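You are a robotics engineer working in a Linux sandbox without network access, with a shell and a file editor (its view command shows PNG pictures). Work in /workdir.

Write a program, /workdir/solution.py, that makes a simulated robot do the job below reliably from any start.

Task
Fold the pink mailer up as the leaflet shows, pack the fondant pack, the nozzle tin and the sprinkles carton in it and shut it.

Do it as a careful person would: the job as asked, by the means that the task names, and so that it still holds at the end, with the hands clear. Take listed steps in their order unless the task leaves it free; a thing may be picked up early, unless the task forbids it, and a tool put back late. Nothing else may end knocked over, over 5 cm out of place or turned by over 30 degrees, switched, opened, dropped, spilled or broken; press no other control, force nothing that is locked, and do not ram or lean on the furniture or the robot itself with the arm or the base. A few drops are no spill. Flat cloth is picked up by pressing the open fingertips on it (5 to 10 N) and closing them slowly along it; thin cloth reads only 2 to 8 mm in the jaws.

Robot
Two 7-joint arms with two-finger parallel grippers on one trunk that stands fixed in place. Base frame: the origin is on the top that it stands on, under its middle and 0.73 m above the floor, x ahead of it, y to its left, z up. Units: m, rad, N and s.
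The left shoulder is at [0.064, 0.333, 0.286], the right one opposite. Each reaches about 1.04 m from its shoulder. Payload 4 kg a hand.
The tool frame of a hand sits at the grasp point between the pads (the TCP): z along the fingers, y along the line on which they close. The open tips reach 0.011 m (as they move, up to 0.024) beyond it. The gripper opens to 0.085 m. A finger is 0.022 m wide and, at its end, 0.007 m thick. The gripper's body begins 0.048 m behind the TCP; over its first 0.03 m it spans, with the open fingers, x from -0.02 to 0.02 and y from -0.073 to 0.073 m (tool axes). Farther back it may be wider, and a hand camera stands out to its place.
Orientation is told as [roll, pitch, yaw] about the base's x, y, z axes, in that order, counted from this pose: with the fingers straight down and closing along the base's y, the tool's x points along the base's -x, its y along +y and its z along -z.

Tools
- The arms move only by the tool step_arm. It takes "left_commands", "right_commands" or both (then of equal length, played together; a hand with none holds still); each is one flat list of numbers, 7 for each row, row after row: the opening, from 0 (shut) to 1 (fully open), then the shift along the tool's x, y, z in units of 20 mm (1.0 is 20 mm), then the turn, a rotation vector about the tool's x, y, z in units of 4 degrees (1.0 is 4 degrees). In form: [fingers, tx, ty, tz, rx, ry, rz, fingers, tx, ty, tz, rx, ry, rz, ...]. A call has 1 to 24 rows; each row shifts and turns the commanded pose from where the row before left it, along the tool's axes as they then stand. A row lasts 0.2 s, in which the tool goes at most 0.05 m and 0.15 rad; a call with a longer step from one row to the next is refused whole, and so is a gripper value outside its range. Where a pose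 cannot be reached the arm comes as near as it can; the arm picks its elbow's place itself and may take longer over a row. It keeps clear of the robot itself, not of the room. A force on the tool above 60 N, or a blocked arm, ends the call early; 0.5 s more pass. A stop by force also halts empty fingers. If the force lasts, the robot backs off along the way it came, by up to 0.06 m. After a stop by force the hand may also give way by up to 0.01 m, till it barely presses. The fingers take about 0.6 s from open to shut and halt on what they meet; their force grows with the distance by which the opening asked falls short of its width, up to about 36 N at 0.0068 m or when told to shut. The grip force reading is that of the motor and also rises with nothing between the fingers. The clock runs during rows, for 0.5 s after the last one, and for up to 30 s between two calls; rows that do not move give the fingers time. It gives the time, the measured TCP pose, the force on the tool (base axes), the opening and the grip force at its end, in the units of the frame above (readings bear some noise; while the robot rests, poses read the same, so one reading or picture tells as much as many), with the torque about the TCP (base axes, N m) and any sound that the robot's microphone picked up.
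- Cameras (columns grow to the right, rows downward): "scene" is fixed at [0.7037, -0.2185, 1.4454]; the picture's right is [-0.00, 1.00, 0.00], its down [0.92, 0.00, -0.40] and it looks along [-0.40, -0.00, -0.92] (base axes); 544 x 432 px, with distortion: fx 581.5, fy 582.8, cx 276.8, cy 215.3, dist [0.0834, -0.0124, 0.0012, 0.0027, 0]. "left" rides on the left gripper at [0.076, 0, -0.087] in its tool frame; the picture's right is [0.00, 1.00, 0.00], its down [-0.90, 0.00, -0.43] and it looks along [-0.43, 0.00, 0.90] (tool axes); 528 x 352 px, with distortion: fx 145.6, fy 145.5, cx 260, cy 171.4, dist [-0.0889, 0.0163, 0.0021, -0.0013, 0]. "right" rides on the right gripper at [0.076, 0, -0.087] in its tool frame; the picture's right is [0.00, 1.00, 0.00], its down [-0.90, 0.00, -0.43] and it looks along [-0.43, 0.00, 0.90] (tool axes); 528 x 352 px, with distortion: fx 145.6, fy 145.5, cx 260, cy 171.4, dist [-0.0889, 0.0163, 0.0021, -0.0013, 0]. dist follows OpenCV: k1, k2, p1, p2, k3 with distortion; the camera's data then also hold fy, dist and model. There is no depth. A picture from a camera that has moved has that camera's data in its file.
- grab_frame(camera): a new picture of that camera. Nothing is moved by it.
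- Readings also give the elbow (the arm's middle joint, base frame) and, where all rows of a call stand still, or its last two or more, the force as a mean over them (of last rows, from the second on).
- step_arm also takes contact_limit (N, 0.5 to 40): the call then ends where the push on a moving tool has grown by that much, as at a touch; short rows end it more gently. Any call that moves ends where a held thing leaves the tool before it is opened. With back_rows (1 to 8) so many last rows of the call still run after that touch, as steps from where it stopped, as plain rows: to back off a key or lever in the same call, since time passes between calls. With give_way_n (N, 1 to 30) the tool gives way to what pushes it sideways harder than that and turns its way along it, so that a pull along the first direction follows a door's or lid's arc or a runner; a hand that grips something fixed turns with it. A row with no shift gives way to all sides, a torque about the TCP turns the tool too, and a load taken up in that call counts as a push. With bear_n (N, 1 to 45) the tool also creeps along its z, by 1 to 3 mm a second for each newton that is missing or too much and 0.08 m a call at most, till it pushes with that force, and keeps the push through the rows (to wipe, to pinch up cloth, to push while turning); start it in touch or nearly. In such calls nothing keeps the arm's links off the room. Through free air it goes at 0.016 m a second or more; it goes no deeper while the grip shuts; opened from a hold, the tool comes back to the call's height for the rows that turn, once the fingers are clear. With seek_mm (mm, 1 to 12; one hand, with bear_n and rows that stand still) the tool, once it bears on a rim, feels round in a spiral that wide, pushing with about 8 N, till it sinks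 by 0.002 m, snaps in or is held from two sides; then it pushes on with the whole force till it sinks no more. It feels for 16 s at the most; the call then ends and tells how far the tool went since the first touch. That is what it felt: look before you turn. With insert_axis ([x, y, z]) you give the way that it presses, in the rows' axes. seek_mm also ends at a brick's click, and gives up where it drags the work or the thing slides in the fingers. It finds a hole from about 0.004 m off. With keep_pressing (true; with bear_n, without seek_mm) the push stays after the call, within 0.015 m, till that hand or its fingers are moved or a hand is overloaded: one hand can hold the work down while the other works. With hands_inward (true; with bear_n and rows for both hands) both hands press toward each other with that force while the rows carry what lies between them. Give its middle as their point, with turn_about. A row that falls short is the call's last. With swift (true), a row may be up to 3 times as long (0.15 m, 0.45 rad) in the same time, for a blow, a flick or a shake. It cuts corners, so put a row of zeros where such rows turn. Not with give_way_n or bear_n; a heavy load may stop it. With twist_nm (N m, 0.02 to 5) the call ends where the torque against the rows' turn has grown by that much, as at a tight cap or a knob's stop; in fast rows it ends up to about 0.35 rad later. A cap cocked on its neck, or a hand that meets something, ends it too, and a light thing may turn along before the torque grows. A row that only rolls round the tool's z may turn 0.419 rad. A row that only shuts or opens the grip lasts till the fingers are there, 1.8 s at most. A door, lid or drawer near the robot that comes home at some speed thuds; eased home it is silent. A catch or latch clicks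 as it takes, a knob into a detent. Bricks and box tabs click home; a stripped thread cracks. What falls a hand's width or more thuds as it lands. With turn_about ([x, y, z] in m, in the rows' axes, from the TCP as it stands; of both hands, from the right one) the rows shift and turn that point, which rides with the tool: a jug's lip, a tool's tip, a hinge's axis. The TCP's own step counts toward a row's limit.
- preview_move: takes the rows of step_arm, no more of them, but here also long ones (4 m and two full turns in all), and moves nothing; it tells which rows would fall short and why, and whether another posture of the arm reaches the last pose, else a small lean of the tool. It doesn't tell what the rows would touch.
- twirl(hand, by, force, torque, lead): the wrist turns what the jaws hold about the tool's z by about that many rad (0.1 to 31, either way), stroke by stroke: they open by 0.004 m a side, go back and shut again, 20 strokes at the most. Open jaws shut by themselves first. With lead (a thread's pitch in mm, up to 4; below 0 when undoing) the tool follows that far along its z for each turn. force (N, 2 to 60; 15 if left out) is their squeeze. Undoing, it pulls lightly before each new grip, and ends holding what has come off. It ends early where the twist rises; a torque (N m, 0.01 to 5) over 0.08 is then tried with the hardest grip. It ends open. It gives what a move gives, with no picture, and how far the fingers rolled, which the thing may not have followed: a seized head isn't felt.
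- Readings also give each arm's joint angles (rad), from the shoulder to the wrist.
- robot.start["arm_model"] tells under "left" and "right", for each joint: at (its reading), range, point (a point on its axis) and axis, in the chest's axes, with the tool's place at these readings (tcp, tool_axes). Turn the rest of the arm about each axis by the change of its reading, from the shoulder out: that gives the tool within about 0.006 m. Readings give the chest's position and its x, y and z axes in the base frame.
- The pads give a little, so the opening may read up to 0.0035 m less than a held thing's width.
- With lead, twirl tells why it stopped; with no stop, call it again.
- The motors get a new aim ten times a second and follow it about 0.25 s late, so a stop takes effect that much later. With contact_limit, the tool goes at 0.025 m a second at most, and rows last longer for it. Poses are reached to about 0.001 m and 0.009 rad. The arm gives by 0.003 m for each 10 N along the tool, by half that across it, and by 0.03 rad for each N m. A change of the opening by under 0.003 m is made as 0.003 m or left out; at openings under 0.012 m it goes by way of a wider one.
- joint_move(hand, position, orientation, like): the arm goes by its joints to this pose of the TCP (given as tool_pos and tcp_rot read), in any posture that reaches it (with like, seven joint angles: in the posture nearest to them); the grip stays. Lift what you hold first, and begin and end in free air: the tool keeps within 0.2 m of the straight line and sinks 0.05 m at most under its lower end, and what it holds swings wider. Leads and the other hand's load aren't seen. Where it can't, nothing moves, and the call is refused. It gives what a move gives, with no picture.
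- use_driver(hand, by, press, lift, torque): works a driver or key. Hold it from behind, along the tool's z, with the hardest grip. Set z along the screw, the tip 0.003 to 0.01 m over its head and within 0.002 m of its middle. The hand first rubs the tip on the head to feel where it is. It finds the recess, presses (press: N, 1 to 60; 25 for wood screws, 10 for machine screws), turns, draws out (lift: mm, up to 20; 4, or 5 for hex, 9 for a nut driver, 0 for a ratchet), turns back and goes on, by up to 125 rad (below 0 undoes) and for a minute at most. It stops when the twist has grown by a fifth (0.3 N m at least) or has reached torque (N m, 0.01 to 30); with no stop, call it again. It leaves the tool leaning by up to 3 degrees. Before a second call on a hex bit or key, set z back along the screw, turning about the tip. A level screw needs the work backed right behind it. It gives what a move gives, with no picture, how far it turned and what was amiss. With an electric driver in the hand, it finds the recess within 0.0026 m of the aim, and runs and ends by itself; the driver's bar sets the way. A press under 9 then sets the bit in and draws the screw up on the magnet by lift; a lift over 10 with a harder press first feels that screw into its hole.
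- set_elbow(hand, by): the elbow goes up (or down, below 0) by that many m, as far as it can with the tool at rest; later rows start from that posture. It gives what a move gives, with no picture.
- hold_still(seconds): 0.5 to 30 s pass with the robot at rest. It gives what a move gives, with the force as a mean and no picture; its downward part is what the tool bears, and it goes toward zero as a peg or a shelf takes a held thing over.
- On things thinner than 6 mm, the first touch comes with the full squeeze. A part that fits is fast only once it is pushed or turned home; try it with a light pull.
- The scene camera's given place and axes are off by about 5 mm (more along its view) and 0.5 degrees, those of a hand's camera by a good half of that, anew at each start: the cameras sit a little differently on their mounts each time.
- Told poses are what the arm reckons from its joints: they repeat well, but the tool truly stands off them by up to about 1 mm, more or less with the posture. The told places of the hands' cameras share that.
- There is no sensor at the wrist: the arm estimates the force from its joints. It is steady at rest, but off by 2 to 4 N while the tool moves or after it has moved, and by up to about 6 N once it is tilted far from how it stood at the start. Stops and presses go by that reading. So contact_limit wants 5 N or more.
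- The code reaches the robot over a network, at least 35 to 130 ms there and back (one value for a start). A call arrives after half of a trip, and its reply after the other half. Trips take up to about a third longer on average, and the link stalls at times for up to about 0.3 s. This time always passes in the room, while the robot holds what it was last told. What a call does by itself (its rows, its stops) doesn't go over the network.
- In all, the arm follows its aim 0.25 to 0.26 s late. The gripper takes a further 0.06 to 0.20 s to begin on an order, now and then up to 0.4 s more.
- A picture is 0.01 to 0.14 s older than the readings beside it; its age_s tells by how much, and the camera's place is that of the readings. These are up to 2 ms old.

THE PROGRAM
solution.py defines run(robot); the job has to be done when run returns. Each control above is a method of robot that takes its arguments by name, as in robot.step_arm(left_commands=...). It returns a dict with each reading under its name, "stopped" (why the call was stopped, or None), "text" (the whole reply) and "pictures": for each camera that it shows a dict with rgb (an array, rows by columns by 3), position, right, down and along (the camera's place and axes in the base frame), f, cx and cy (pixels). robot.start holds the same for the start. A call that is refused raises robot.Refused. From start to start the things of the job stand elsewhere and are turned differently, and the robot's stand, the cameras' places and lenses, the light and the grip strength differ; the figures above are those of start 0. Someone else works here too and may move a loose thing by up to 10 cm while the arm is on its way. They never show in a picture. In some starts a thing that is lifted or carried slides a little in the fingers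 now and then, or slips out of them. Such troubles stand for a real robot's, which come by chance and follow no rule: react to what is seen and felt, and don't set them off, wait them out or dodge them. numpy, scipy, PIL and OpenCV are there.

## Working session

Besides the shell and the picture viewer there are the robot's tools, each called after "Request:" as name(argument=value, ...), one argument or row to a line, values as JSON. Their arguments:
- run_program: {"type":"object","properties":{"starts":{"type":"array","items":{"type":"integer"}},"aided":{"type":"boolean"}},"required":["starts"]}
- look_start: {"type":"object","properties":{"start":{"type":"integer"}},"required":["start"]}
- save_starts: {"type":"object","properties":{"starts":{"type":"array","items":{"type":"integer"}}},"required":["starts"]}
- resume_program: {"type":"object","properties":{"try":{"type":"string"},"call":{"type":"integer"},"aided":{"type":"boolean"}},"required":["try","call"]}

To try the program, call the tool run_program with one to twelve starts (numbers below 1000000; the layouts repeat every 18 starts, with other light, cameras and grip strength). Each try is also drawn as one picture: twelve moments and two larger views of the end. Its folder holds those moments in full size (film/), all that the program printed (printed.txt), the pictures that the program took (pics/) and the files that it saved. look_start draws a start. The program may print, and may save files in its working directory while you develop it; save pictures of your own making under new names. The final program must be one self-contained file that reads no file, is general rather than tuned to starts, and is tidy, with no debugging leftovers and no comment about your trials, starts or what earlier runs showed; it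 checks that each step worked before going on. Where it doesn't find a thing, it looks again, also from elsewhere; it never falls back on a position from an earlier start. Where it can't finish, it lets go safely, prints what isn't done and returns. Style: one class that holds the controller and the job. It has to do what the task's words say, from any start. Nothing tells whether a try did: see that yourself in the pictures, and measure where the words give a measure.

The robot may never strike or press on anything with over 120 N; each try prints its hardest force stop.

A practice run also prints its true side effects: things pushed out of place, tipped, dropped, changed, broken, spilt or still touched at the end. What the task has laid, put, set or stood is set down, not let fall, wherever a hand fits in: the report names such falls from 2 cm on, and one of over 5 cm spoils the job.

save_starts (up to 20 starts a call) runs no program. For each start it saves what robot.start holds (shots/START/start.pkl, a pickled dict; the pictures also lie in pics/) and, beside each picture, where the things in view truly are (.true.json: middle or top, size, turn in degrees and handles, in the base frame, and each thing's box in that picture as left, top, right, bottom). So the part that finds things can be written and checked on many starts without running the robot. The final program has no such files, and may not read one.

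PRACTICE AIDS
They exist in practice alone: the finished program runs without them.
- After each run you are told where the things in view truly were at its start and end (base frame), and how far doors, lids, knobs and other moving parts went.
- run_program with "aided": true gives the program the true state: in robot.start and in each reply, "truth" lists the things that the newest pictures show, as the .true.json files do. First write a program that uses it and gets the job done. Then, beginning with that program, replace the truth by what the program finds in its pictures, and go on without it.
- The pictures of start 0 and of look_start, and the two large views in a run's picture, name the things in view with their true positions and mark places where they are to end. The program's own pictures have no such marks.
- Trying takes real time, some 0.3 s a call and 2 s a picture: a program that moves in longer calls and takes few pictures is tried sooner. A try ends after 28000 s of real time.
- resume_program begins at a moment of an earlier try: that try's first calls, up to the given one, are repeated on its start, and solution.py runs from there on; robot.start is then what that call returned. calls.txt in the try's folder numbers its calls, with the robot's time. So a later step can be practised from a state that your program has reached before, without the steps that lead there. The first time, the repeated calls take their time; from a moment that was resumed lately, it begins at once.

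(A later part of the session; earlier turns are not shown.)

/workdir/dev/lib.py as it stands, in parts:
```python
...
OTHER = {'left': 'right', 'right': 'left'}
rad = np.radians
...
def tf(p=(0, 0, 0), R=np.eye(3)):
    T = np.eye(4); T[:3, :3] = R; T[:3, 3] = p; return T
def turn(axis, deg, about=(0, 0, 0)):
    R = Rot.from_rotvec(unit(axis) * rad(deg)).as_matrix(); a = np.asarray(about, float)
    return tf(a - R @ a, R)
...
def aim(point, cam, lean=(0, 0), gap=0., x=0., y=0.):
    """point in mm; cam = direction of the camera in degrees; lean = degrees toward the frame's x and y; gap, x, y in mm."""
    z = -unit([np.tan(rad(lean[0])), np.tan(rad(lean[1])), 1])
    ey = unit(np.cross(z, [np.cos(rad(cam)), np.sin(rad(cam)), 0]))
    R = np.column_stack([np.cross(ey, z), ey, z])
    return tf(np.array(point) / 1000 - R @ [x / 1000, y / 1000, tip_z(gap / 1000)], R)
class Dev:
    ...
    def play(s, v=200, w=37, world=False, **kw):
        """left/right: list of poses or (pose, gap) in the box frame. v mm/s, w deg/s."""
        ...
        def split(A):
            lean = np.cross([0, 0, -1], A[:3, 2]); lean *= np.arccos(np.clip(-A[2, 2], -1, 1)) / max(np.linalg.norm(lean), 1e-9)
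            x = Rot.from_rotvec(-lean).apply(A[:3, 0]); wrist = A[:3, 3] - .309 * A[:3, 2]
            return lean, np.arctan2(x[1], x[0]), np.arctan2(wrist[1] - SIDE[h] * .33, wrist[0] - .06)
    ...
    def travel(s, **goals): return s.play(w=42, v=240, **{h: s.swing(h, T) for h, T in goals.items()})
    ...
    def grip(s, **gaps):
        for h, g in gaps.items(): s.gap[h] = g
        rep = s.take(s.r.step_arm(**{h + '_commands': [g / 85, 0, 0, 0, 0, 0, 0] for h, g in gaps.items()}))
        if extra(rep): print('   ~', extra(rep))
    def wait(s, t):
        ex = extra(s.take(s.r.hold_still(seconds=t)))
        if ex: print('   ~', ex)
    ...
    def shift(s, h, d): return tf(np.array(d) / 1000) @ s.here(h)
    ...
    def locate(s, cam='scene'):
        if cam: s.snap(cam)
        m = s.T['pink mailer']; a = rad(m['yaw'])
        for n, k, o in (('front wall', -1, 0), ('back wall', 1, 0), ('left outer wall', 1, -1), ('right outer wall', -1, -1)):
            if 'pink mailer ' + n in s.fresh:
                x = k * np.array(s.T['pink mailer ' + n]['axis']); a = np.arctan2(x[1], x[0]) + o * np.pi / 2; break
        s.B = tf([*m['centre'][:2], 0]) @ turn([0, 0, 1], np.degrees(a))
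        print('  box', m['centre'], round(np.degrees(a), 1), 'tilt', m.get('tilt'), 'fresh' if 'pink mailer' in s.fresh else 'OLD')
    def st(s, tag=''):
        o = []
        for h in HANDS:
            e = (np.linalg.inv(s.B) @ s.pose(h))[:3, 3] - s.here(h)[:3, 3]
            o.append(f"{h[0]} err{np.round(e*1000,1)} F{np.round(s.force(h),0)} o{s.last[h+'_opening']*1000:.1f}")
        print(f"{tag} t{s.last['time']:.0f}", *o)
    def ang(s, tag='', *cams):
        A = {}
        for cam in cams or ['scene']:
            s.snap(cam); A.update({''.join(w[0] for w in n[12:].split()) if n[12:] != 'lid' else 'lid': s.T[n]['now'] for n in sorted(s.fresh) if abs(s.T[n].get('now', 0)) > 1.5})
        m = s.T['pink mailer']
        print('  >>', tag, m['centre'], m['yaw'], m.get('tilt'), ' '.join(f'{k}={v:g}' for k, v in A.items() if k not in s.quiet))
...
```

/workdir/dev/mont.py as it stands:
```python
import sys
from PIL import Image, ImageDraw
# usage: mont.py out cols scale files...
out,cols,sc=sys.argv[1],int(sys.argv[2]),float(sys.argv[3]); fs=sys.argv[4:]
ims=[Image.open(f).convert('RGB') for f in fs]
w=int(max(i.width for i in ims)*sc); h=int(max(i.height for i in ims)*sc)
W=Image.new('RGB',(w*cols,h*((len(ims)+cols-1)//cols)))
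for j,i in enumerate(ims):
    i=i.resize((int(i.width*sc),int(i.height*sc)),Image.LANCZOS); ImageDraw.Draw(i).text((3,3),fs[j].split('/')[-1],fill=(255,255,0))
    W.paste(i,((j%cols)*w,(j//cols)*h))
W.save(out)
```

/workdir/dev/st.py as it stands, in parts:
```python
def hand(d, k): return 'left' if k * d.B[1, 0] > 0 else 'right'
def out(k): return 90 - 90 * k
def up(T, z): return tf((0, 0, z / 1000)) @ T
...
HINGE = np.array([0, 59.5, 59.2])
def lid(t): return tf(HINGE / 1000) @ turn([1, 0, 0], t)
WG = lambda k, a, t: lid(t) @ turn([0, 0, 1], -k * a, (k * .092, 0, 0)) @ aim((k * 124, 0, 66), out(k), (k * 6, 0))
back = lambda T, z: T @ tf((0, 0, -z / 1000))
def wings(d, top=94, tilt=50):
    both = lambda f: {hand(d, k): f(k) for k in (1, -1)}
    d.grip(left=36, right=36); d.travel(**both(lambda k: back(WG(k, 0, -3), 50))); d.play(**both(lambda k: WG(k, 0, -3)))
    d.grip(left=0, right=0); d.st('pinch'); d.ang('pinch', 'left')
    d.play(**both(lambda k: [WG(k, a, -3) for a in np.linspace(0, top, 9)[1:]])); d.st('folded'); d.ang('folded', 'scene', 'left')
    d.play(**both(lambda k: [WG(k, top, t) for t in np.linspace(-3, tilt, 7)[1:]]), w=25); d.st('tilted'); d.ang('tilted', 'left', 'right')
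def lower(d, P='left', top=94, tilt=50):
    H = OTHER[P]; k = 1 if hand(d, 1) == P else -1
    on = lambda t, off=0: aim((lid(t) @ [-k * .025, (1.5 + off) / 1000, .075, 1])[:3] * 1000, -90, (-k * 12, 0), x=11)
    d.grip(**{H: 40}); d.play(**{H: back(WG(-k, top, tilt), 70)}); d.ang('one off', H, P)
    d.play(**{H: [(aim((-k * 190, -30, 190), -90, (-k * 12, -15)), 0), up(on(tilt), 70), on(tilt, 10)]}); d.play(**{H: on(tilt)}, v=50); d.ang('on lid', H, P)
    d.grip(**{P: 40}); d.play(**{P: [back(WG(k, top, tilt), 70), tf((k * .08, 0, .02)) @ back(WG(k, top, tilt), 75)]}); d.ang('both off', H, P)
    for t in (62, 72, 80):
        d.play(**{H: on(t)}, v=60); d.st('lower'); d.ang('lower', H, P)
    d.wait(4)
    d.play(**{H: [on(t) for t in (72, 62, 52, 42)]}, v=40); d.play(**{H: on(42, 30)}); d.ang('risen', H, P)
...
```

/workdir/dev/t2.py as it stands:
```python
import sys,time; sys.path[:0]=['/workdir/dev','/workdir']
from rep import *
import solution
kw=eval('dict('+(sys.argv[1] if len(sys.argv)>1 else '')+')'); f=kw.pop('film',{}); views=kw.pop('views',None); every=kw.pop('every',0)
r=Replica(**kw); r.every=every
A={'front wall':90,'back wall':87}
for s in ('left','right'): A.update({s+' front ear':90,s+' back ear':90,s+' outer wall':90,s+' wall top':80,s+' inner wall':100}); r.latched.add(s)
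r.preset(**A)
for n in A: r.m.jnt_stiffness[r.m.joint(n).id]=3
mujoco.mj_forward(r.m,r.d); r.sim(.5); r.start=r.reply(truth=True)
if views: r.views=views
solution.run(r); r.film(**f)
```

```bash
cd /workdir; cat >> dev/st.py <<'E'
def flapframe(t, b): return lid(t) @ turn([1, 0, 0], b, (0, 0, .1097)) @ tf((0, 0, .1097))
def sideways(k, t, b, r=27, off=0, u=68):
    return flapframe(t, b) @ tf((k * (u + 24) / 1000, off / 1000, r / 1000), np.array([[0, 0, -k], [0, k, 0], [-1, 0, 0.]]) @ np.diag([1, -1, 1]) if np.linalg.det([[0, 0, -k], [0, k, 0], [-1, 0, 0.]]) < 0 else np.array([[0, 0, -k], [0, k, 0], [-1, 0, 0.]]))
def close(d, H='right', top=94, tilt=50):
    P = OTHER[H]; k = 1 if hand(d, 1) == H else -1
    q = lambda h: print('    q', h, np.round(d.last[h + '_joint angles'], 2), d.last.get(h + '_elbow'))
    S = lambda *a, **kw: sideways(k, *a, **kw)
    d.grip(**{H: 40}); G = back(WG(k, top, tilt), 70)
    d.play(**{H: [G, tf((k * .06, 0, 0)) @ G, S(tilt - 2, 0, u=135)]}, w=42); q(H); d.ang('beside', H)
    d.play(**{H: S(tilt - 2, 0)}); d.grip(**{H: 0}); d.st('pinched'); d.ang('pinched', H)
    stop = lambda off, z: aim((k * 30, 58.5 + off + (59 - z) * np.tan(rad(15)), z), 90, (0, -15), x=-11, gap=70)
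    d.grip(**{P: 40}); G = back(WG(-k, top, tilt), 70)
    d.play(**{P: [G, tf((-k * .06, 0, .03)) @ G, (aim((-k * 110, 10, 230), out(-k)), 70)]})
    d.travel(**{P: stop(70, 170)}); d.play(**{P: [stop(14, 44)]}); d.play(**{P: stop(0, 44)}, v=60); d.st('stop'); q(P); d.ang('stop', H)
    d.play(**{H: [S(52, b) for b in np.linspace(0, 100, 9)]}); d.wait(3); d.st('creased'); q(H); d.ang('creased', H)
    d.play(**{H: [S(52, 80), S(52, 58)]}); d.grip(**{H: 26}); d.play(**{H: S(52, 58, u=108)}); d.ang('off', H)
    face = lambda t, b, off=0, u=68: S(t, b, 18, 8.5 + off, u)
    d.play(**{H: [(face(50, 55, 14, 108), 0), face(50, 55, 14)]}); d.ang('outside', H)
    d.play(**{H: [face(50, 62), face(50, 80), face(51, 98), face(53, 116)]}, v=80); d.st('face'); d.ang('face', H)
    d.play(**{H: [face(60, 116), face(66, 114)]}, v=60); d.st('near'); d.ang('near', H)
    d.play(**{H: [face(71, 108), face(72, 98)]}, v=60); d.st('in'); q(H); d.ang('in', H)
    d.play(**{H: [face(70, 90, 6), face(70, 90, 6, 140)]}); d.ang('let go', H)
    top = lambda t, off=0: aim((lid(t) @ [0, (1.5 + off) / 1000, .085, 1])[:3] * 1000, 90, x=-11, gap=70)
    d.play(**{P: [stop(14, 44), stop(40, 125), top(62, 15)]}); d.ang('above', H)
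    d.play(**{P: [top(70), top(80), top(91)]}, v=80); d.wait(4); d.st('shut'); d.ang('shut', H)
    d.play(**{P: top(84)}, v=15); d.play(**{P: d.shift(P, (0, 0, 100))}); d.wait(3); d.ang('end', P, H); d.wait(10); d.ang('later', P, H, 'scene')
E
cat > dev/e34.py <<'E'
def run(robot):
    d = Dev(robot); d.B = tf((.284, .017, 0)) @ turn([0, 0, 1], 90); d.quiet = 'lbe lfe liw low rbe rfe riw row lwt rwt'.split()
    d.gap = dict(left=0, right=0)
    if type(robot).__name__ == 'Replica': wings(d)
    d.play(left=WG(1, 94, 50), right=WG(-1, 94, 50), w=25)
    d.locate('left'); close(d)
E
cat dev/lib.py dev/st.py dev/e34.py > solution.py; time python3 dev/t2.py "pose=(.284,0.017,90),muf=1.,views=[(0,8,.36),(-90,20,.5)],film=dict(cols=6,most=18,W=260,H=200,at=(0,0,.11))" | cut -c1-260 | tail -n +12
```

```text
      contacts: L pad1/R lid wing 16, L pad-1/R lid wing 29, L lid wing/R pad1 15, L lid wing/R pad-1 11 
  box [0.2828, 0.0171, 0.0015] 90.0 tilt 0.0 fresh
    q right [ 0.    0.    0.    0.    0.    0.   -1.98] None
      contacts: L pad1/R lid wing 26, L pad-1/R lid wing 20, L lid wing/R pad1 9, L lid wing/R pad-1 5 
  >> beside [0.2797, 0.0139, 0.0044] 88.4 1.6 bw=89 fw=90.2 llw=87.5 lid=51.4 rlw=91.5
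pinched t22 l err[-0.1  0.6  1.1] F[-0.  1.  4.] o2.7 r err[ 0.2 -0.6 -0.9] F[ 0. -1. -3.] o2.7
      contacts: L pad1/R lid wing 20, L pad-1/R lid wing 27, R pad1/tuck flap 33, R pad-1/tuck flap 33 
  >> pinched [0.2807, 0.0152, 0.003] 89.3 0.8 bw=88.9 fw=90 llw=87.5 lid=51.2 rlw=92.7 tf=-2.3
stop t38 l err[0. 0. 0.] F[0. 0. 0.] o70.0 r err[0.  0.  0.1] F[0. 0. 0.] o0.2
    q left [0.   0.   0.   0.   0.   0.   2.17] None
      contacts: R pad1/tuck flap 37, R pad-1/tuck flap 24, L pad1/R lid wing 7, L pad-1/R lid wing 19 
  >> stop [0.3013, 0.0161, 0.0015] 90.0 0.0 bw=88.4 fw=90 llw=86.7 lid=42.7 rlw=86.7 tf=6.3
creased t45 l err[0.5 7.8 0.1] F[ 1. 16.  0.] o69.6 r err[-0.5 -8.   0.1] F[ -1. -16.   0.] o2.3
    q right [ 0.    0.    0.    0.    0.    0.   -4.02] None
      contacts: R pad1/tuck flap 70, R pad-1/tuck flap 186, back wall/L pad-1 16, back wall/L pad1 3, lid/R pad-1 64, L lid wing/R pad-1 174, L follower1/lid 2, L follower-1/lid 6 ['right q7 limit']
  >> creased [0.272, 0.0155, 0.0102] 88.9 7.7 bw=89.2 fw=90 llw=87.7 lid=62.8 rlw=87.4 tf=81.2
      contacts: back wall/L pad-1 15, L follower-1/lid 7, lid/R pad-1 56, R pad1/tuck flap 37, R pad-1/tuck flap 134, L lid wing/R pad-1 128 ['right q7 limit']
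  >> off [0.32, -0.0109, 0.0015] 65.5 0.0 bw=88.6 fw=90 llw=87.6 lid=55.9 rlw=87.6 tf=44.7
      contacts: R pad1/tuck flap 40, R pad-1/tuck flap 41, L follower-1/lid 14, L link-1/lid 1, L lid wing/L link-1 2 ['right q7 limit']
  >> outside [0.3183, 0.0125, 0.0105] 69.4 5.0 bw=87.9 fw=90 llw=87.4 lid=47.5 rlw=87.4 tf=58.1
face t53 l err[-1.6  5.8  1.5] F[-3. 12.  5.] o70.7 r err[ 1.2 -6.9  0.3] F[  2. -14.   1.] o8.9
      contacts: R pad1/tuck flap 55, R pad-1/tuck flap 95, back wall/L pad-1 13, L lid wing/R pad-1 71 ['right q7 limit']
  >> face [0.3083, 0.0168, 0.0118] 73.4 5.8 bw=86.5 fw=90.1 llw=86.9 lid=65.4 rlw=87.6 tf=99.9
near t54 l err[-1.4  3.3  1.5] F[-3.  7.  5.] o70.7 r err[ 0.6 -4.5  0.5] F[ 1. -9.  2.] o8.6
      contacts: back wall/L pad-1 14, R pad1/tuck flap 47, R pad-1/tuck flap 102, L lid wing/R pad-1 75, L wall top/R follower-1 7 ['right q7 limit']
  >> near [0.3035, 0.0244, 0.0104] 75.4 6.2 bw=87 fw=90.1 llw=86.9 lid=72.4 rlw=87.6 tf=99.4
in t55 l err[-0.  0.  0.] F[-0.  0.  0.] o70.0 r err[-0.1 -0.6  1. ] F[-0. -1.  3.] o2.6
    q right [ 0.    0.    0.    0.    0.    0.   -4.35] None
      contacts: back wall/L pad-1 7, R pad1/tuck flap 37, R pad-1/tuck flap 90, L lid wing/R pad-1 62, L wall top/R follower-1 4, L outer wall/R follower-1 14 ['right q7 limit']
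  >> in [0.2887, 0.0178, 0.0049] 89.3 2.7 bw=87.2 fw=87.1 llw=87.7 lid=73.7 rlw=87.6 tf=96.2
      contacts: R pad1/tuck flap 18, R pad-1/tuck flap 37, L lid wing/R pad-1 15, L outer wall/R follower-1 3 ['right q7 limit']
  >> let go [0.3021, -0.0552, 0.0051] 89.4 1.8 bw=84.3 fw=86 llw=87.6 lid=75.5 rlw=87.6 tf=91.7
      contacts: R pad1/tuck flap 15, R pad-1/tuck flap 32 
  >> above [0.3011, -0.0556, 0.0044] 89.4 1.4 bw=84.2 fw=85.9 llw=87.5 lid=75 rlw=87.6 tf=91.4
shut t63 l err[ 1.9  3.8 19. ] F[ 4.  8. 63.] o76.1 r err[-4.3 -2.8 -6.2] F[ -9.  -6. -20.] o2.8
      contacts: R pad1/tuck flap 22, R pad-1/tuck flap 45, L pad-1/lid 64, L outer wall/R follower-1 17, L wall top/R pad-1 19 ['left over 60 N']
  >> shut [0.3017, -0.0588, 0.0031] 89.6 0.9 bw=83.7 fw=83.2 llw=87.8 lid=78.1 rlw=87.6 tf=88.1
      contacts: L pad-1/lid 61, R pad1/tuck flap 21, R pad-1/tuck flap 34, L outer wall/R follower-1 3, L wall top/R pad-1 19, L lid wing/R pad-1 12 
      contacts:  
  >> end [0.302, -0.0541, 0.0033] 89.7 1.1 bw=84.6 fw=86.3 llw=87.6 lid=74.1 rlw=87.6 tf=92.4
      contacts: R pad1/tuck flap 22, R pad-1/tuck flap 37, L lid wing/R pad-1 13 
      contacts:  
      contacts:  
  >> later [0.3009, -0.0544, 0.0018] 89.7 0.2 bw=84.9 fw=86.6 llw=87.6 lid=72.1 rlw=87.6 tf=93
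real	0m25.148s
user	0m24.913s
sys	0m0.175s
```

```bash
cd /workdir; python3 - <<'E'
s=open('/workdir/dev/st.py').read()
i=s.index('def lower(')
s=s[:i]+'''def flapframe(t, b): return lid(t) @ turn([1, 0, 0], b, (0, 0, .1097)) @ tf((0, 0, .1097))
def sideways(k, t, b, r=27, off=0, u=68):
    return flapframe(t, b) @ tf((k * (u + 24) / 1000, off / 1000, r / 1000), np.array([[0, 0, -k], [0, k, 0], [-1, 0, 0.]]))
def on_lid(t, off=0, s=75, u=0): return aim((lid(t) @ [u / 1000, (1.5 + off) / 1000, s / 1000, 1])[:3] * 1000, 90, x=-11, gap=70)
def qq(d, h): print('    q', h, np.round(d.last[h + '_joint angles'], 2), d.last.get(h + '_elbow'))
def lower(d, H='right', top=94, tilt=50):
    P = OTHER[H]; k = 1 if hand(d, 1) == H else -1
    on = lambda t, off=0: on_lid(t, off, u=-k * 25)
    d.grip(**{P: 40}); G = back(WG(-k, top, tilt), 70)
    d.play(**{P: [G, tf((-k * .04, 0, .03)) @ G, (aim((-k * 110, -10, 215), out(-k)), 70)]}); d.ang('one off', P)
    d.travel(**{P: up(on(tilt), 80)}); d.play(**{P: on(tilt, 10)}); d.play(**{P: on(tilt)}, v=50); qq(d, P); d.ang('on lid', P)
    d.grip(**{H: 40}); G = back(WG(k, top, tilt), 70)
    d.play(**{H: [G, tf((k * .06, 0, 0)) @ G, (sideways(k, 55, 0, u=145), 50)]}, w=42); qq(d, H); d.ang('beside', H)
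    d.play(**{P: [on(62), on(70), on(78)]}, v=80); d.wait(4); d.st('lower'); d.ang('lower', H)
    d.play(**{P: [on(t) for t in (68, 58, 48)]}, v=60); d.play(**{P: on(44, 15)}); d.ang('risen', H)
def close(d, H='right', t0=55):
    P = OTHER[H]; k = 1 if hand(d, 1) == H else -1
    S = lambda *a, **kw: sideways(k, *a, **kw)
    stop = lambda off, z: aim((k * 30, 58.5 + off + (59 - z) * np.tan(rad(15)), z), 90, (0, -15), x=-11, gap=70)
    d.play(**{P: [stop(25, 110), stop(14, 44)]}); d.play(**{P: stop(0, 44)}, v=60); d.st('stop'); qq(d, P); d.ang('stop', H)
    d.play(**{H: S(t0, 0)}); d.grip(**{H: 0}); d.st('pinched'); d.ang('pinched', H)
    d.play(**{H: [S(t0, b) for b in np.linspace(0, 100, 9)]}); d.wait(3); d.st('creased'); qq(d, H); d.ang('creased', H)
    d.play(**{H: [S(t0, 80), S(t0, 58)]}); d.grip(**{H: 26}); d.play(**{H: S(t0, 58, u=108)}); d.ang('off', H)
    face = lambda t, b, off=0, u=68: S(t, b, 18, 8.5 + off, u)
    d.play(**{H: [(face(t0, 55, 14, 108), 0), face(t0, 55, 14)]}); d.ang('outside', H)
    d.play(**{H: [face(t0, 62), face(t0, 80), face(t0, 98), face(t0, 116)]}, v=80); d.st('face'); d.ang('face', H)
    d.play(**{H: [face(60, 116), face(66, 114)]}, v=60); d.st('near'); d.ang('near', H)
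    d.play(**{H: [face(71, 108), face(72, 98)]}, v=60); d.st('in'); qq(d, H); d.ang('in', H)
    d.play(**{H: [face(70, 90, 6), face(70, 90, 6, 150)]}); d.ang('let go', H)
    top = lambda t, off=0: on_lid(t, off, 85)
    d.play(**{P: [stop(14, 44), stop(40, 125), top(62, 15)]}); d.ang('above', H)
    d.play(**{P: [top(70), top(80), top(91)]}, v=80); d.wait(4); d.st('shut'); d.ang('shut', H)
    d.play(**{P: top(84)}, v=15); d.play(**{P: d.shift(P, (0, 0, 100))}); d.wait(3); d.ang('end', P, H); d.wait(10); d.ang('later', P, H, 'scene')
'''
open('/workdir/dev/st.py','w').write(s)
E
sed -i "s/d.locate('left'); close(d)/d.locate('left'); lower(d); d.locate('right'); close(d)/" dev/e34.py
cat dev/lib.py dev/st.py dev/e34.py > solution.py; time python3 dev/t2.py "pose=(.284,0.017,90),muf=1.,views=[(0,8,.36),(-90,20,.5)],film=dict(cols=6,most=18,W=260,H=200,at=(0,0,.11))" | cut -c1-260 | tail -n +12
```

```text
      contacts: L pad1/R lid wing 16, L pad-1/R lid wing 29, L lid wing/R pad1 15, L lid wing/R pad-1 11 
  box [0.2828, 0.0171, 0.0015] 90.0 tilt 0.0 fresh
      contacts: L pad1/R lid wing 5, L pad-1/R lid wing 9, L lid wing/R pad1 16, L lid wing/R pad-1 18 
  >> one off [0.2815, 0.0187, 0.0028] 90.9 0.7 bw=88.9 fw=90.2 llw=92.5 lid=51.5 rlw=87.5
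    q left [0.  0.  0.  0.  0.  0.  2.2] None
      contacts: L lid wing/R pad1 16, L lid wing/R pad-1 26, L pad1/lid 2 
  >> on lid [0.2822, 0.0185, 0.0022] 90.5 0.4 bw=88.6 fw=90.2 llw=93 lid=52 rlw=87.5Traceback (most recent call last):
  File "/workdir/dev/t2.py", line 12, in <module>
    solution.run(r); r.film(**f)
    ~~~~~~~~~~~~^^^
  File "/workdir/solution.py", line 301, in run
    d.locate('left'); lower(d); d.locate('right'); close(d)
                      ~~~~~^^^
  File "/workdir/solution.py", line 275, in lower
    d.play(**{H: [G, tf((k * .06, 0, 0)) @ G, (sideways(k, 55, 0, u=145), 50)]}, w=42); qq(d, H); d.ang('beside', H)
    ~~~~~~^^^^^^^^^^^^^^^^^^^^^^^^^^^^^^^^^^^^^^^^^^^^^^^^^^^^^^^^^^^^^^^^^^^^^^^^^^^^
  File "/workdir/solution.py", line 53, in play
    n = max(n, int(np.ceil(max(np.linalg.norm(D[:3, 3]) * 5000 / v, np.degrees(Rot.from_matrix(D[:3, :3]).magnitude()) * 5 / w) - 1e-6)))
                                                                               ~~~~~~~~~~~~~~~^^^^^^^^^^^
  File "scipy/spatial/transform/_rotation.pyx", line 1143, in scipy.spatial.transform._rotation.Rotation.from_matrix
ValueError: Non-positive determinant (left-handed or null coordinate frame) in rotation matrix 0: [[ 0.018  0.997  0.069]
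 [-0.006  0.069 -0.998]
 [ 1.    -0.017 -0.007]].

real	0m9.067s
user	0m9.069s
sys	0m0.121s
```

```bash
cd /workdir; sed -i 's/np.array(\[\[0, 0, -k\], \[0, k, 0\], \[-1, 0, 0.\]\]))/np.array([[0, 0, -k], [0, -k, 0], [-1, 0, 0.]]))/' dev/st.py
cat dev/lib.py dev/st.py dev/e34.py > solution.py; time python3 dev/t2.py "pose=(.284,0.017,90),muf=1.,views=[(0,8,.36),(-90,20,.5)],film=dict(cols=6,most=18,W=260,H=200,at=(0,0,.11))" | cut -c1-260 | tail -n +19
```

```text
    q right [ 0.    0.    0.    0.    0.    0.   -2.09] None
      contacts: L lid wing/R pad1 9, L lid wing/R pad-1 6, L pad1/lid 0 
  >> beside [0.2817, 0.0215, 0.0015] 90.6 0.0 bw=88.7 fw=90.1 llw=87.6 lid=51.6 rlw=87.6
lower t41 l err[ 0.1 -0.6  1. ] F[ 0. -1.  3.] o70.4 r err[-0. -0. -0.] F[0. 0. 0.] o50.0
      contacts: L pad1/lid 3, L pad-1/lid 1 
  >> lower [0.2817, 0.0215, 0.0015] 90.7 0.0 bw=89.9 fw=90.1 llw=87.6 lid=77.5 rlw=87.6
      contacts: L pad1/lid 1 
  >> risen [0.2816, 0.0213, 0.0015] 90.7 0.0 bw=88.4 fw=90 llw=87.6 lid=67.8 rlw=87.6
      contacts:  
  box [0.2816, 0.0213, 0.0015] 90.7 tilt 0.0 fresh
stop t45 l err[0.  0.1 0. ] F[0. 0. 0.] o70.0 r err[-0. -0. -0.] F[0. 0. 0.] o50.0
    q left [0.   0.   0.   0.   0.   0.   2.16] None
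      contacts: back wall/L pad1 0, back wall/L pad-1 1 
  >> stop [0.2826, 0.0213, 0.0015] 90.7 0.0 bw=88.4 fw=90 llw=87.6 lid=66.8 rlw=87.6
pinched t48 l err[-0. -0. -0.] F[0. 0. 0.] o70.0 r err[-0. -0. -0.] F[-0. -0.  0.] o0.0
      contacts: R pad-1/tuck flap 3 
  >> pinched [0.2846, 0.0406, 0.0015] 97.8 0.0 bw=88.3 fw=90 llw=87.6 lid=64.8 rlw=87.6
creased t55 l err[2.1 3.3 0. ] F[4. 7. 0.] o70.5 r err[-2.2 -3.6  1.3] F[-4. -7.  4.] o0.0
    q right [ 0.    0.    0.    0.    0.    0.   -4.09] None
      contacts: L lid wing/R pad1 9, back wall/L pad1 6 ['right q7 limit']
  >> creased [0.279, 0.0408, 0.0015] 94.0 0.0 bw=87.9 fw=90 llw=87.6 lid=68.8 rlw=87.6
      contacts: back wall/L pad1 6, L lid wing/R pad1 8, lid/R pad1 3, lid/R pad-1 7 ['right q7 limit']
  >> off [0.297, 0.0282, 0.0015] 83.0 0.0 bw=88.6 fw=90 llw=87.4 lid=69.4 rlw=87.3
      contacts:  ['right q7 limit']
  >> outside [0.297, 0.0282, 0.0015] 83.0 0.0 bw=88.4 fw=90 llw=87.6 lid=67.3 rlw=87.6
face t62 l err[0.  0.3 0.1] F[0. 1. 0.] o70.0 r err[-0.  -0.6  0.7] F[-0. -1.  2.] o0.0
      contacts: R pad1/tuck flap 3, back wall/L pad-1 2, lid/R pad1 4, R pad-1/tuck flap 3 ['right q7 limit']
  >> face [0.2945, 0.0289, 0.0015] 82.3 0.0 bw=88.7 fw=90 llw=87.6 lid=73.1 rlw=87.6
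near t63 l err[0. 0. 0.] F[0. 0. 0.] o70.0 r err[-0.4 -0.2  0.7] F[-1. -0.  2.] o0.0
      contacts: back wall/L pad-1 1, R pad-1/tuck flap 3 ['right q7 limit']
  >> near [0.2938, 0.0294, 0.0015] 82.3 0.0 bw=89.9 fw=90 llw=87.6 lid=82.6 rlw=87.6
in t64 l err[-0. -0. -0.] F[0. 0. 0.] o70.0 r err[-0.3  0.4  0.7] F[-1.  1.  2.] o0.0
    q right [ 0.    0.    0.    0.    0.    0.   -4.37] None
      contacts: R pad-1/tuck flap 3, lid/R pad1 3, lid/R pad-1 1 ['right q7 limit']
  >> in [0.2949, 0.0304, 0.0059] 82.5 4.5 bw=91 fw=90 llw=87.5 lid=86.6 rlw=87.6
      contacts: lid/R pad1 4 ['right q7 limit']
  >> let go [0.3167, -0.044, 0.0015] 79.2 0.0 bw=89.8 fw=90 llw=87.6 lid=83.5 rlw=87.6
      contacts: lid/R pad1 2 
  >> above [0.3167, -0.044, 0.0015] 79.2 0.0 bw=89.8 fw=90 llw=87.6 lid=83.5 rlw=87.6
shut t73 l err[0.2 0.1 3.5] F[ 0.  0. 11.] o70.7 r err[-0. -0. -0.] F[ 0. -0.  0.] o0.0
      contacts: lid/R pad1 1, L pad-1/lid 9, L pad1/R wall top 5 
  >> shut [0.3167, -0.044, 0.0015] 79.3 0.0 bw=90.2 fw=90 llw=87.6 lid=87.6 rlw=87.5
      contacts: L pad-1/lid 5, L pad1/R wall top 3, lid/R pad1 1 
      contacts:  
  >> end [0.317, -0.044, 0.0015] 79.2 0.0 bw=89.4 fw=89.9 llw=87.6 lid=83.9 rlw=87.6
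      contacts: lid/R pad1 1 
      contacts:  
      contacts:  
  >> later [0.317, -0.044, 0.0015] 79.2 0.0 bw=89.4 fw=89.9 llw=87.6 lid=83.9 rlw=87.6
real	0m20.853s
user	0m20.880s
sys	0m0.109s
```

```bash
cd /workdir; python3 - <<'E'
s=open('/workdir/dev/st.py').read()
s=s.replace("""    d.play(**{P: [on(62), on(70), on(78)]}, v=80); d.wait(4); d.st('lower'); d.ang('lower', H)
    d.play(**{P: [on(t) for t in (68, 58, 48)]}, v=60); d.play(**{P: on(44, 15)}); d.ang('risen', H)
def close(d, H='right', t0=55):""","""    d.play(**{P: on(57)}, v=60); d.st('lower'); d.ang('lower', H)
def close(d, H='right', t0=56):""")
s=s.replace("""    d.play(**{P: [stop(25, 110), stop(14, 44)]}); d.play(**{P: stop(0, 44)}, v=60); d.st('stop'); qq(d, P); d.ang('stop', H)
    d.play(**{H: S(t0, 0)}); d.grip(**{H: 0}); d.st('pinched'); d.ang('pinched', H)
    d.play(**{H: [S(t0, b) for b in np.linspace(0, 100, 9)]})""","""    d.play(**{H: S(t0, 0)}); d.grip(**{H: 0}); d.st('pinched'); d.ang('pinched', H)
    d.play(**{H: [S(t0, 11), S(t0, 22)]}); d.ang('balanced', H)
    d.play(**{P: [d.shift(P, (0, 15, 10)), stop(25, 100), stop(14, 44)]}); d.play(**{P: stop(0, 44)}, v=60); d.st('stop'); qq(d, P); d.ang('stop', H)
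    d.play(**{H: [S(t0, b) for b in np.linspace(22, 100, 8)]})""")
open('/workdir/dev/st.py','w').write(s)
E
cat dev/lib.py dev/st.py dev/e34.py > solution.py; time python3 dev/t2.py "pose=(.284,0.017,90),muf=1.,views=[(0,8,.36),(-90,20,.5)],film=dict(cols=6,most=18,W=260,H=200,at=(0,0,.11))" | cut -c1-260 | tail -n +22
```

```text
lower t36 l err[-0.1  0.1  1. ] F[-0.  0.  3.] o70.3 r err[ 0.  0. -0.] F[0. 0. 0.] o50.0
      contacts: L pad1/lid 3 
  >> lower [0.2817, 0.0215, 0.0015] 90.6 0.0 bw=89.5 fw=90.1 llw=87.5 lid=56.8 rlw=87.5
      contacts:  
  box [0.2817, 0.0215, 0.0015] 90.6 tilt 0.0 fresh
pinched t39 l err[-0.   0.4  1.3] F[-0.  1.  4.] o70.3 r err[ 0.  -0.3 -0.6] F[ 0. -1. -2.] o2.8
      contacts: L pad1/lid 4, R pad-1/tuck flap 20, R pad1/tuck flap 18, L pad-1/lid 2 
  >> pinched [0.2815, 0.0213, 0.0017] 90.5 0.1 bw=89.5 fw=90.1 llw=87.6 lid=56.4 rlw=87.6
      contacts: L pad1/lid 3, R pad1/tuck flap 18, R pad-1/tuck flap 21, L pad-1/lid 5 
  >> balanced [0.2813, 0.0213, 0.0018] 90.4 0.1 bw=89.5 fw=90.1 llw=87.5 lid=57 rlw=87.6 tf=21.3
stop t43 l err[ 0.1  0.8 -0.2] F[ 0.  2. -1.] o70.0 r err[-0.2 -0.8  0.4] F[-0. -2.  1.] o0.3
    q left [0.   0.   0.   0.   0.   0.   2.16] None
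      contacts: R pad1/tuck flap 27, R pad-1/tuck flap 34 
  >> stop [0.2768, 0.0213, 0.0092] 90.6 7.9 bw=89.4 fw=90 llw=87.3 lid=56 rlw=87.6 tf=15.2
creased t49 l err[0.4 7.4 0.4] F[ 1. 15.  1.] o69.7 r err[-0.4 -7.5 -0.2] F[ -1. -15.  -1.] o2.3
    q right [ 0.    0.    0.    0.    0.    0.   -4.11] None
      contacts: R pad1/tuck flap 77, R pad-1/tuck flap 205, back wall/L pad1 5, back wall/L pad-1 16, L follower1/lid 2, L follower-1/lid 7, lid/R pad-1 66, L lid wing/R pad-1 170 ['right q7 limit']
  >> creased [0.2712, 0.0211, 0.0105] 89.5 7.9 bw=89.2 fw=90 llw=87.6 lid=66.8 rlw=87.1 tf=81.2
      contacts: back wall/L pad-1 15, L follower-1/lid 9, lid/R pad-1 46, R pad1/tuck flap 76, R pad-1/tuck flap 137, L lid wing/R pad-1 105 ['right q7 limit']
  >> off [0.3128, 0.002, 0.0015] 71.9 0.0 bw=88.7 fw=90 llw=87 lid=59.7 rlw=87.6 tf=44.6
      contacts: R pad-1/tuck flap 44, R pad1/tuck flap 33, L link-1/lid 5, back wall/L follower-1 4, L follower-1/L outer wall 1 ['right q7 limit']
  >> outside [0.3095, 0.0281, 0.0112] 76.5 5.2 bw=88.2 fw=90 llw=87.6 lid=55 rlw=87.6 tf=55.8
face t56 l err[0.3 6.7 2.9] F[ 1. 13.  9.] o70.5 r err[-0.7 -7.3 -1.6] F[ -1. -15.  -5.] o6.7
      contacts: R pad1/tuck flap 70, R pad-1/tuck flap 177, back wall/L pad-1 33, L lid wing/R pad-1 168, L follower-1/L wall top 2, back wall/L follower-1 25 ['right q7 limit']
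  >> face [0.2945, 0.0278, 0.0133] 80.0 6.6 bw=89.7 fw=91 llw=88 lid=70.6 rlw=87.6 tf=91.7
near t57 l err[0.6 4.4 1.1] F[1. 9. 4.] o69.9 r err[-1.9 -5.3  1.4] F[ -4. -11.   4.] o8.7
      contacts: back wall/L pad-1 32, back wall/L follower-1 31, R pad1/tuck flap 58, R pad-1/tuck flap 170, L lid wing/R pad-1 148, L follower-1/L wall top 11, L wall top/R pad-1 10 ['right q7 limit']
  >> near [0.2933, 0.0325, 0.0116] 80.3 5.3 bw=90 fw=91.1 llw=86.9 lid=73.2 rlw=87.5 tf=89.6
in t58 l err[-0.6  1.7  0.6] F[-1.  3.  2.] o70.3 r err[ 0.4 -2.2  0.2] F[ 1. -4.  1.] o3.6
    q right [ 0.    0.    0.    0.    0.    0.   -4.37] None
      contacts: back wall/L pad-1 8, R pad1/tuck flap 62, R pad-1/tuck flap 113, L lid wing/R pad-1 85, L follower-1/L wall top 1, L wall top/R pad-1 10, back wall/L follower-1 6 ['right q7 limit']
  >> in [0.2874, 0.0391, 0.0115] 83.2 9.2 bw=88.9 fw=90.7 llw=87.6 lid=75.2 rlw=87.5 tf=85.9
      contacts: back wall/L pad-1 1, R pad1/tuck flap 68, R pad-1/tuck flap 140, L lid wing/R pad-1 97, L wall top/R pad-1 2, back wall/L follower-1 4, L follower-1/lid 19, lid/R pad-1 49, L link-1/lid 17 ['right q7 limit']
  >> let go [0.279, -0.049, 0.0148] 89.5 10.6 bw=90.3 fw=90 llw=87.6 lid=73.1 rlw=87.6 tf=75.7
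      contacts: lid/R pad-1 26, R pad1/tuck flap 50, R pad-1/tuck flap 63, L lid wing/R pad-1 39, L link-1/lid 7, back wall/L pad-1 34 
  >> above [0.2965, -0.022, 0.0378] 66.1 37.1 bw=88.6 fw=90 llw=87.6 lid=65.4 rlw=87.5 tf=60.7
shut t67 l err[ 9.2  7.6 -0.5] F[18. 15. -2.] o67.1 r err[-9.2 -7.6  0.4] F[-18. -15.   1.] o7.7
      contacts: back wall/L pad-1 29, R pad1/tuck flap 74, R pad-1/tuck flap 157, L lid wing/R pad-1 122 
  >> shut [0.3475, -0.0414, 0.0042] 61.2 3.0 bw=87.5 fw=90.2 llw=87.2 lid=72.4 rlw=87.6 tf=84.1
      contacts: back wall/L pad-1 28, R pad1/tuck flap 72, R pad-1/tuck flap 155, L lid wing/R pad-1 123 
      contacts:  
  >> end [0.2822, -0.008, 0.0955] 63.8 68.2 bw=87.2 fw=90.2 llw=87.6 lid=67.2 rlw=87.5 tf=29.5
      contacts: back wall/L pad-1 7, R pad1/tuck flap 26, R pad-1/tuck flap 33 
      contacts:  
      contacts:  
  >> later [0.2774, -0.0031, 0.0968] 63.3 72.3 bw=87.4 fw=90.4 llw=87.6 lid=61.8 rlw=87.6 tf=30.8
real	0m28.459s
user	0m28.335s
sys	0m0.121s
```

```bash
cd /workdir; python3 - <<'E'
s=open('/workdir/dev/st.py').read()
s=s.replace("""def lid(t): return tf(HINGE / 1000) @ turn([1, 0, 0], t)""","""def lid(t): return tf((0, np.interp(t, (-3, 30), (.0595, .0552)), .0593)) @ turn([1, 0, 0], t)""")
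s=s.replace("[S(t0, 11), S(t0, 22)]","[S(t0, 10)]").replace("np.linspace(22, 100, 8)","np.linspace(10, 100, 8)").replace("58.5 + off +","56.5 + off +").replace("def sideways(k, t, b, r=27,","def sideways(k, t, b, r=30,")
open('/workdir/dev/st.py','w').write(s)
E
sed -i 's/tf((.284, .017, 0))/tf((.280, .017, 0))/' dev/e34.py
cat dev/lib.py dev/st.py dev/e34.py > solution.py
```

```text
(no output)
```

Request:
resume_program(
  try="033_start8",
  call=328,
  aided=true,
)

```text
start 8: the program ran to its end; ended at 475 s after 57 calls; force stops 0; side effects: kit box flap is still touched; picture: runs/039_start8/film.png
truly, at the start (base frame, m): pink mailer middle [0.166, -0.06, 0.002], turned 81.0 degrees; fondant pack middle [0.187, -0.383, 0.012], turned 0.0 degrees; pink mailer inside top [0.162, -0.059, 0.003], turned 81.0 degrees; nozzle tin middle [0.157, 0.322, 0.011], turned 93.0 degrees; sprinkles carton middle [0.091, 0.226, 0.013], turned 119.0 degrees; pink mailer right front ear middle [0.269, 0.049, 0.002], turned to -0.0 degrees (shut 90.0, open 0.0); pink mailer left front ear middle [0.228, -0.197, 0.002], turned to -0.0 degrees (shut 90.0, open 0.0); pink mailer right inner wall middle [0.198, 0.134, 0.002], turned to 0.0 degrees (shut 90.0, open 0.0); pink mailer right wall top middle [0.193, 0.103, 0.002], turned to 0.0 degrees (shut 90.0, open 0.0); pink mailer front wall middle [0.25, -0.074, 0.002], turned to 0.0 degrees (shut 90.0, open 0.0); pink mailer right outer wall middle [0.188, 0.071, 0.002], turned to -0.0 degrees (shut 90.0, open 0.0); pink mailer left outer wall middle [0.144, -0.191, 0.002], turned to -0.0 degrees (shut 90.0, open 0.0); pink mailer left wall top middle [0.139, -0.222, 0.002], turned to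 0.0 degrees (shut 90.0, open 0.0); pink mailer left inner wall middle [0.134, -0.254, 0.002], turned to 0.0 degrees (shut 90.0, open 0.0); pink mailer right back ear middle [0.103, 0.077, 0.002], turned to 0.0 degrees (shut 90.0, open 0.0)
truly, at the end (base frame, m): pink mailer middle [0.295, -0.047, 0.017], turned 76.0 degrees; fondant pack middle [0.187, -0.383, 0.012], turned 0.0 degrees; nozzle tin middle [0.157, 0.322, 0.011], turned 93.0 degrees; sprinkles carton middle [0.091, 0.226, 0.013], turned 119.0 degrees; pink mailer left lid wing middle [0.291, -0.138, 0.087], turned to 88.1 degrees (shut 90.0, open 0.0); pink mailer left wall top middle [0.284, -0.144, 0.081], turned to 74.6 degrees (shut 90.0, open 0.0); pink mailer left inner wall middle [0.278, -0.14, 0.053], turned to 104.5 degrees (shut 90.0, open 0.0); pink mailer left outer wall middle [0.276, -0.147, 0.052], turned to 89.7 degrees (shut 90.0, open 0.0); pink mailer tuck flap middle [0.367, -0.061, 0.094], turned to 86.6 degrees (shut 90.0, open 0.0); pink mailer lid middle [0.308, -0.045, 0.102], turned to 58.8 degrees (shut 90.0, open 0.0); pink mailer front wall middle [0.355, -0.061, 0.033], turned to 90.2 degrees (shut 90.0, open 0.0); pink mailer right wall top middle [0.334, 0.05, 0.068], turned to 76.3 degrees (shut 90.0, open 0.0); pink mailer back wall middle [0.249, -0.033, 0.058], turned to 91.3 degrees (shut 90.0, open 0.0); pink mailer right inner wall middle [0.326, 0.046, 0.042], turned to 102.8 degrees (shut 90.0, open 0.0); pink mailer right outer wall middle [0.328, 0.053, 0.039], turned to 89.7 degrees (shut 90.0, open 0.0)
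truly, parts that move: pink mailer right front ear turns from 90 (shut) to 0 (open) degrees: -0 at the start, -0 to -0 on the way, -0 at the end; pink mailer left front ear turns from 90 (shut) to 0 (open) degrees: -0 at the start, -0 to 89.5 on the way, 89.5 at the end; pink mailer right inner wall turns from 90 (shut) to 0 (open) degrees: 0 at the start, 0 to 102.8 on the way, 102.8 at the end; pink mailer right wall top turns from 90 (shut) to 0 (open) degrees: 0 at the start, 0 to 76.6 on the way, 76.3 at the end; pink mailer front wall turns from 90 (shut) to 0 (open) degrees: 0 at the start, 0 to 90.3 on the way, 90.2 at the end; pink mailer right outer wall turns from 90 (shut) to 0 (open) degrees: -0 at the start, -0 to 89.7 on the way, 89.7 at the end; pink mailer left outer wall turns from 90 (shut) to 0 (open) degrees: -0 at the start, -0 to 89.7 on the way, 89.7 at the end; pink mailer left wall top turns from 90 (shut) to 0 (open) degrees: 0 at the start, 0 to 78.8 on the way, 74.6 at the end
 o50.0
  >> lower [0.282, 0.018, 0.002] 90.0 0 bw=91.3 fw=90.3 llw=87.9 lid=53 rlw=87.9
  box [0.282, 0.018, 0.002] 90.0 tilt 0 fresh
pinched t421 l err[-0.6  0.2  1.6] F[-2. -0.  2.] o70.0 r err[1.3 0.4 0.1] F[ 0. -0.  3.] o2.7
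  >> pinched [0.282, 0.018, 0.002] 90.0 0 bw=91.3 fw=90.3 llw=87.9 lid=54.5 rlw=87.9
  >> balanced [0.281, 0.018, 0.002] 90.0 0 bw=91.3 fw=90.3 llw=88 lid=55 rlw=88 tf=8.4
stop t425 l err[-0.9  0.5  1.7] F[-1.  0.  0.] o70.0 r err[ 0.8 -0.3  0.8] F[ 1. -2.  2.] o3.1
    q left [ 0.55  0.73 -0.63  1.93  0.26  0.73  1.87] [0.3009, 0.1921, 0.6019]
  >> stop [0.281, 0.018, 0.002] 90.0 1 bw=91.3 fw=90.3 llw=88 lid=54.9 rlw=88 tf=8
creased t433 l err[-0.4  3.4  3.1] F[0. 4. 4.] o70.0 r err[-1.  -2.8 -2.4] F[-2. -8.  1.] o4.4
    q right [-0.15  1.35  0.06  2.22 -1.4   1.55 -2.26] [0.4649, -0.3962, 0.3781]
  >> creased [0.278, 0.017, 0.003] 89.0 2 bw=91.3 fw=90.2 llw=88 lid=57.3 rlw=88 tf=91.2
  >> off [0.295, -0.008, 0.002] 81.0 0 bw=91.3 fw=90.2 llw=87.8 lid=49 rlw=87.8 tf=57.1
  >> outside [0.297, 0.023, 0.007] 81.0 3 bw=91.3 fw=90.2 llw=87.4 lid=42.1 rlw=87.4 tf=67.1
face t441 l err[-1.   6.1  4.7] F[ 0. 10.  8.] o70.4 r err[-1.9 -6.4 -4.1] F[ -1. -11.  -4.] o9.5
  >> face [0.288, 0.021, 0.012] 81.0 5 bw=91.3 fw=90.2 llw=87.7 lid=54.4 rlw=87.9 tf=95.8
near t442 l err[-1.3  4.   4.4] F[-1.  6.  6.] o70.7 r err[-2.1 -4.6 -1.6] F[-3. -8. -0.] o9.9
  >> near [0.282, 0.028, 0.012] 83.0 10 bw=91.3 fw=90.2 llw=87.5 lid=54.5 rlw=87.9 tf=95.3
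in t444 l err[-2.3  1.1  2.6] F[-4.  2.  3.] o70.4 r err[ 1.  -1.1 -1. ] F[ 1. -1.  0.] o3.7
    q right [-0.12  1.38  0.07  2.18 -1.42  1.58 -2.54] [0.469, -0.3848, 0.3661]
  >> in [0.277, 0.028, 0.014] 86.0 13 bw=91.3 fw=90.2 llw=88.1 lid=58.1 rlw=88.1 tf=96.7
  >> let go [0.275, -0.057, 0.015] 89.0 14 bw=91.3 fw=90.2 llw=87.9 lid=53.9 rlw=87.9 tf=90.6
  >> above [0.265, -0.02, 0.041] 68.0 46 bw=91.3 llw=87.3 lid=41.7 rlw=87.4 tf=74.2
   ~ ['stopped in row 5 (left hand): the held thing left the tool; the commanded pose is now the measured one']
shut t456 l err[ 2.1 -0.2  6.1] F[ 4.  4. 19.] o74.8 r err[-1.1 -2.2 -1.3] F[-3. -2.  0.] o6.1
  >> shut [0.325, -0.051, 0.006] 71.0 3 bw=91.3 fw=90.2 llw=88 lid=58.9 rlw=88.1 tf=99
   ~ ['stopped in row 4 (left hand): the held thing left the tool; the commanded pose is now the measured one']
  >> end [0.295, -0.047, 0.017] 75.0 14 bw=91.3 fw=90.2 llw=88 lid=58.8 rlw=88.1 tf=86.6
  >> later [0.295, -0.047, 0.017] 76.0 13 bw=91.3 fw=90.2 llw=88.1 lid=58.8 tf=86.6
```

```bash
cd /workdir; python3 dev/mont.py v/a.png 3 0.8 $(ls runs/039_start8/pics/*right.png | head -9); cat runs/039_start8/calls.txt | tail -58 | awk '{printf "%s:%s:%s  ",$1,$2,substr($4,1,4)}'
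```

```text
328:394.2:grab  329:395.2:step  330:395.3:grab  331:396.4:step  332:400.9:step  333:401.1:grab  334:406.5:step  335:409.6:step  336:410.6:step  337:411.4:step  338:411.6:grab  339:412.9:step  340:417.3:step  341:417.4:grab  342:418.3:step  343:418.4:grab  344:418.6:grab  345:419.6:step  346:421.1:step  347:421.2:grab  348:422.2:step  349:422.4:grab  350:424.4:step  351:425.4:step  352:425.6:grab  353:429.2:step  354:432.9:hold  355:433.0:grab  356:434.9:step  357:435.9:step  358:436.8:step  359:436.9:grab  360:437.9:step  361:438.1:grab  362:440.9:step  363:441.1:grab  364:442.2:step  365:442.3:grab  366:443.6:step  367:443.7:grab  368:445.3:step  369:445.5:grab  370:448.2:step  371:448.3:grab  372:450.2:step  373:451.5:step  374:456.1:hold  375:456.3:grab  376:458.2:step  377:459.0:step  378:460.3:step  379:463.9:hold  380:464.0:grab  381:464.2:grab  382:474.9:hold  383:475.0:grab  384:475.1:grab  385:475.3:grab  
```

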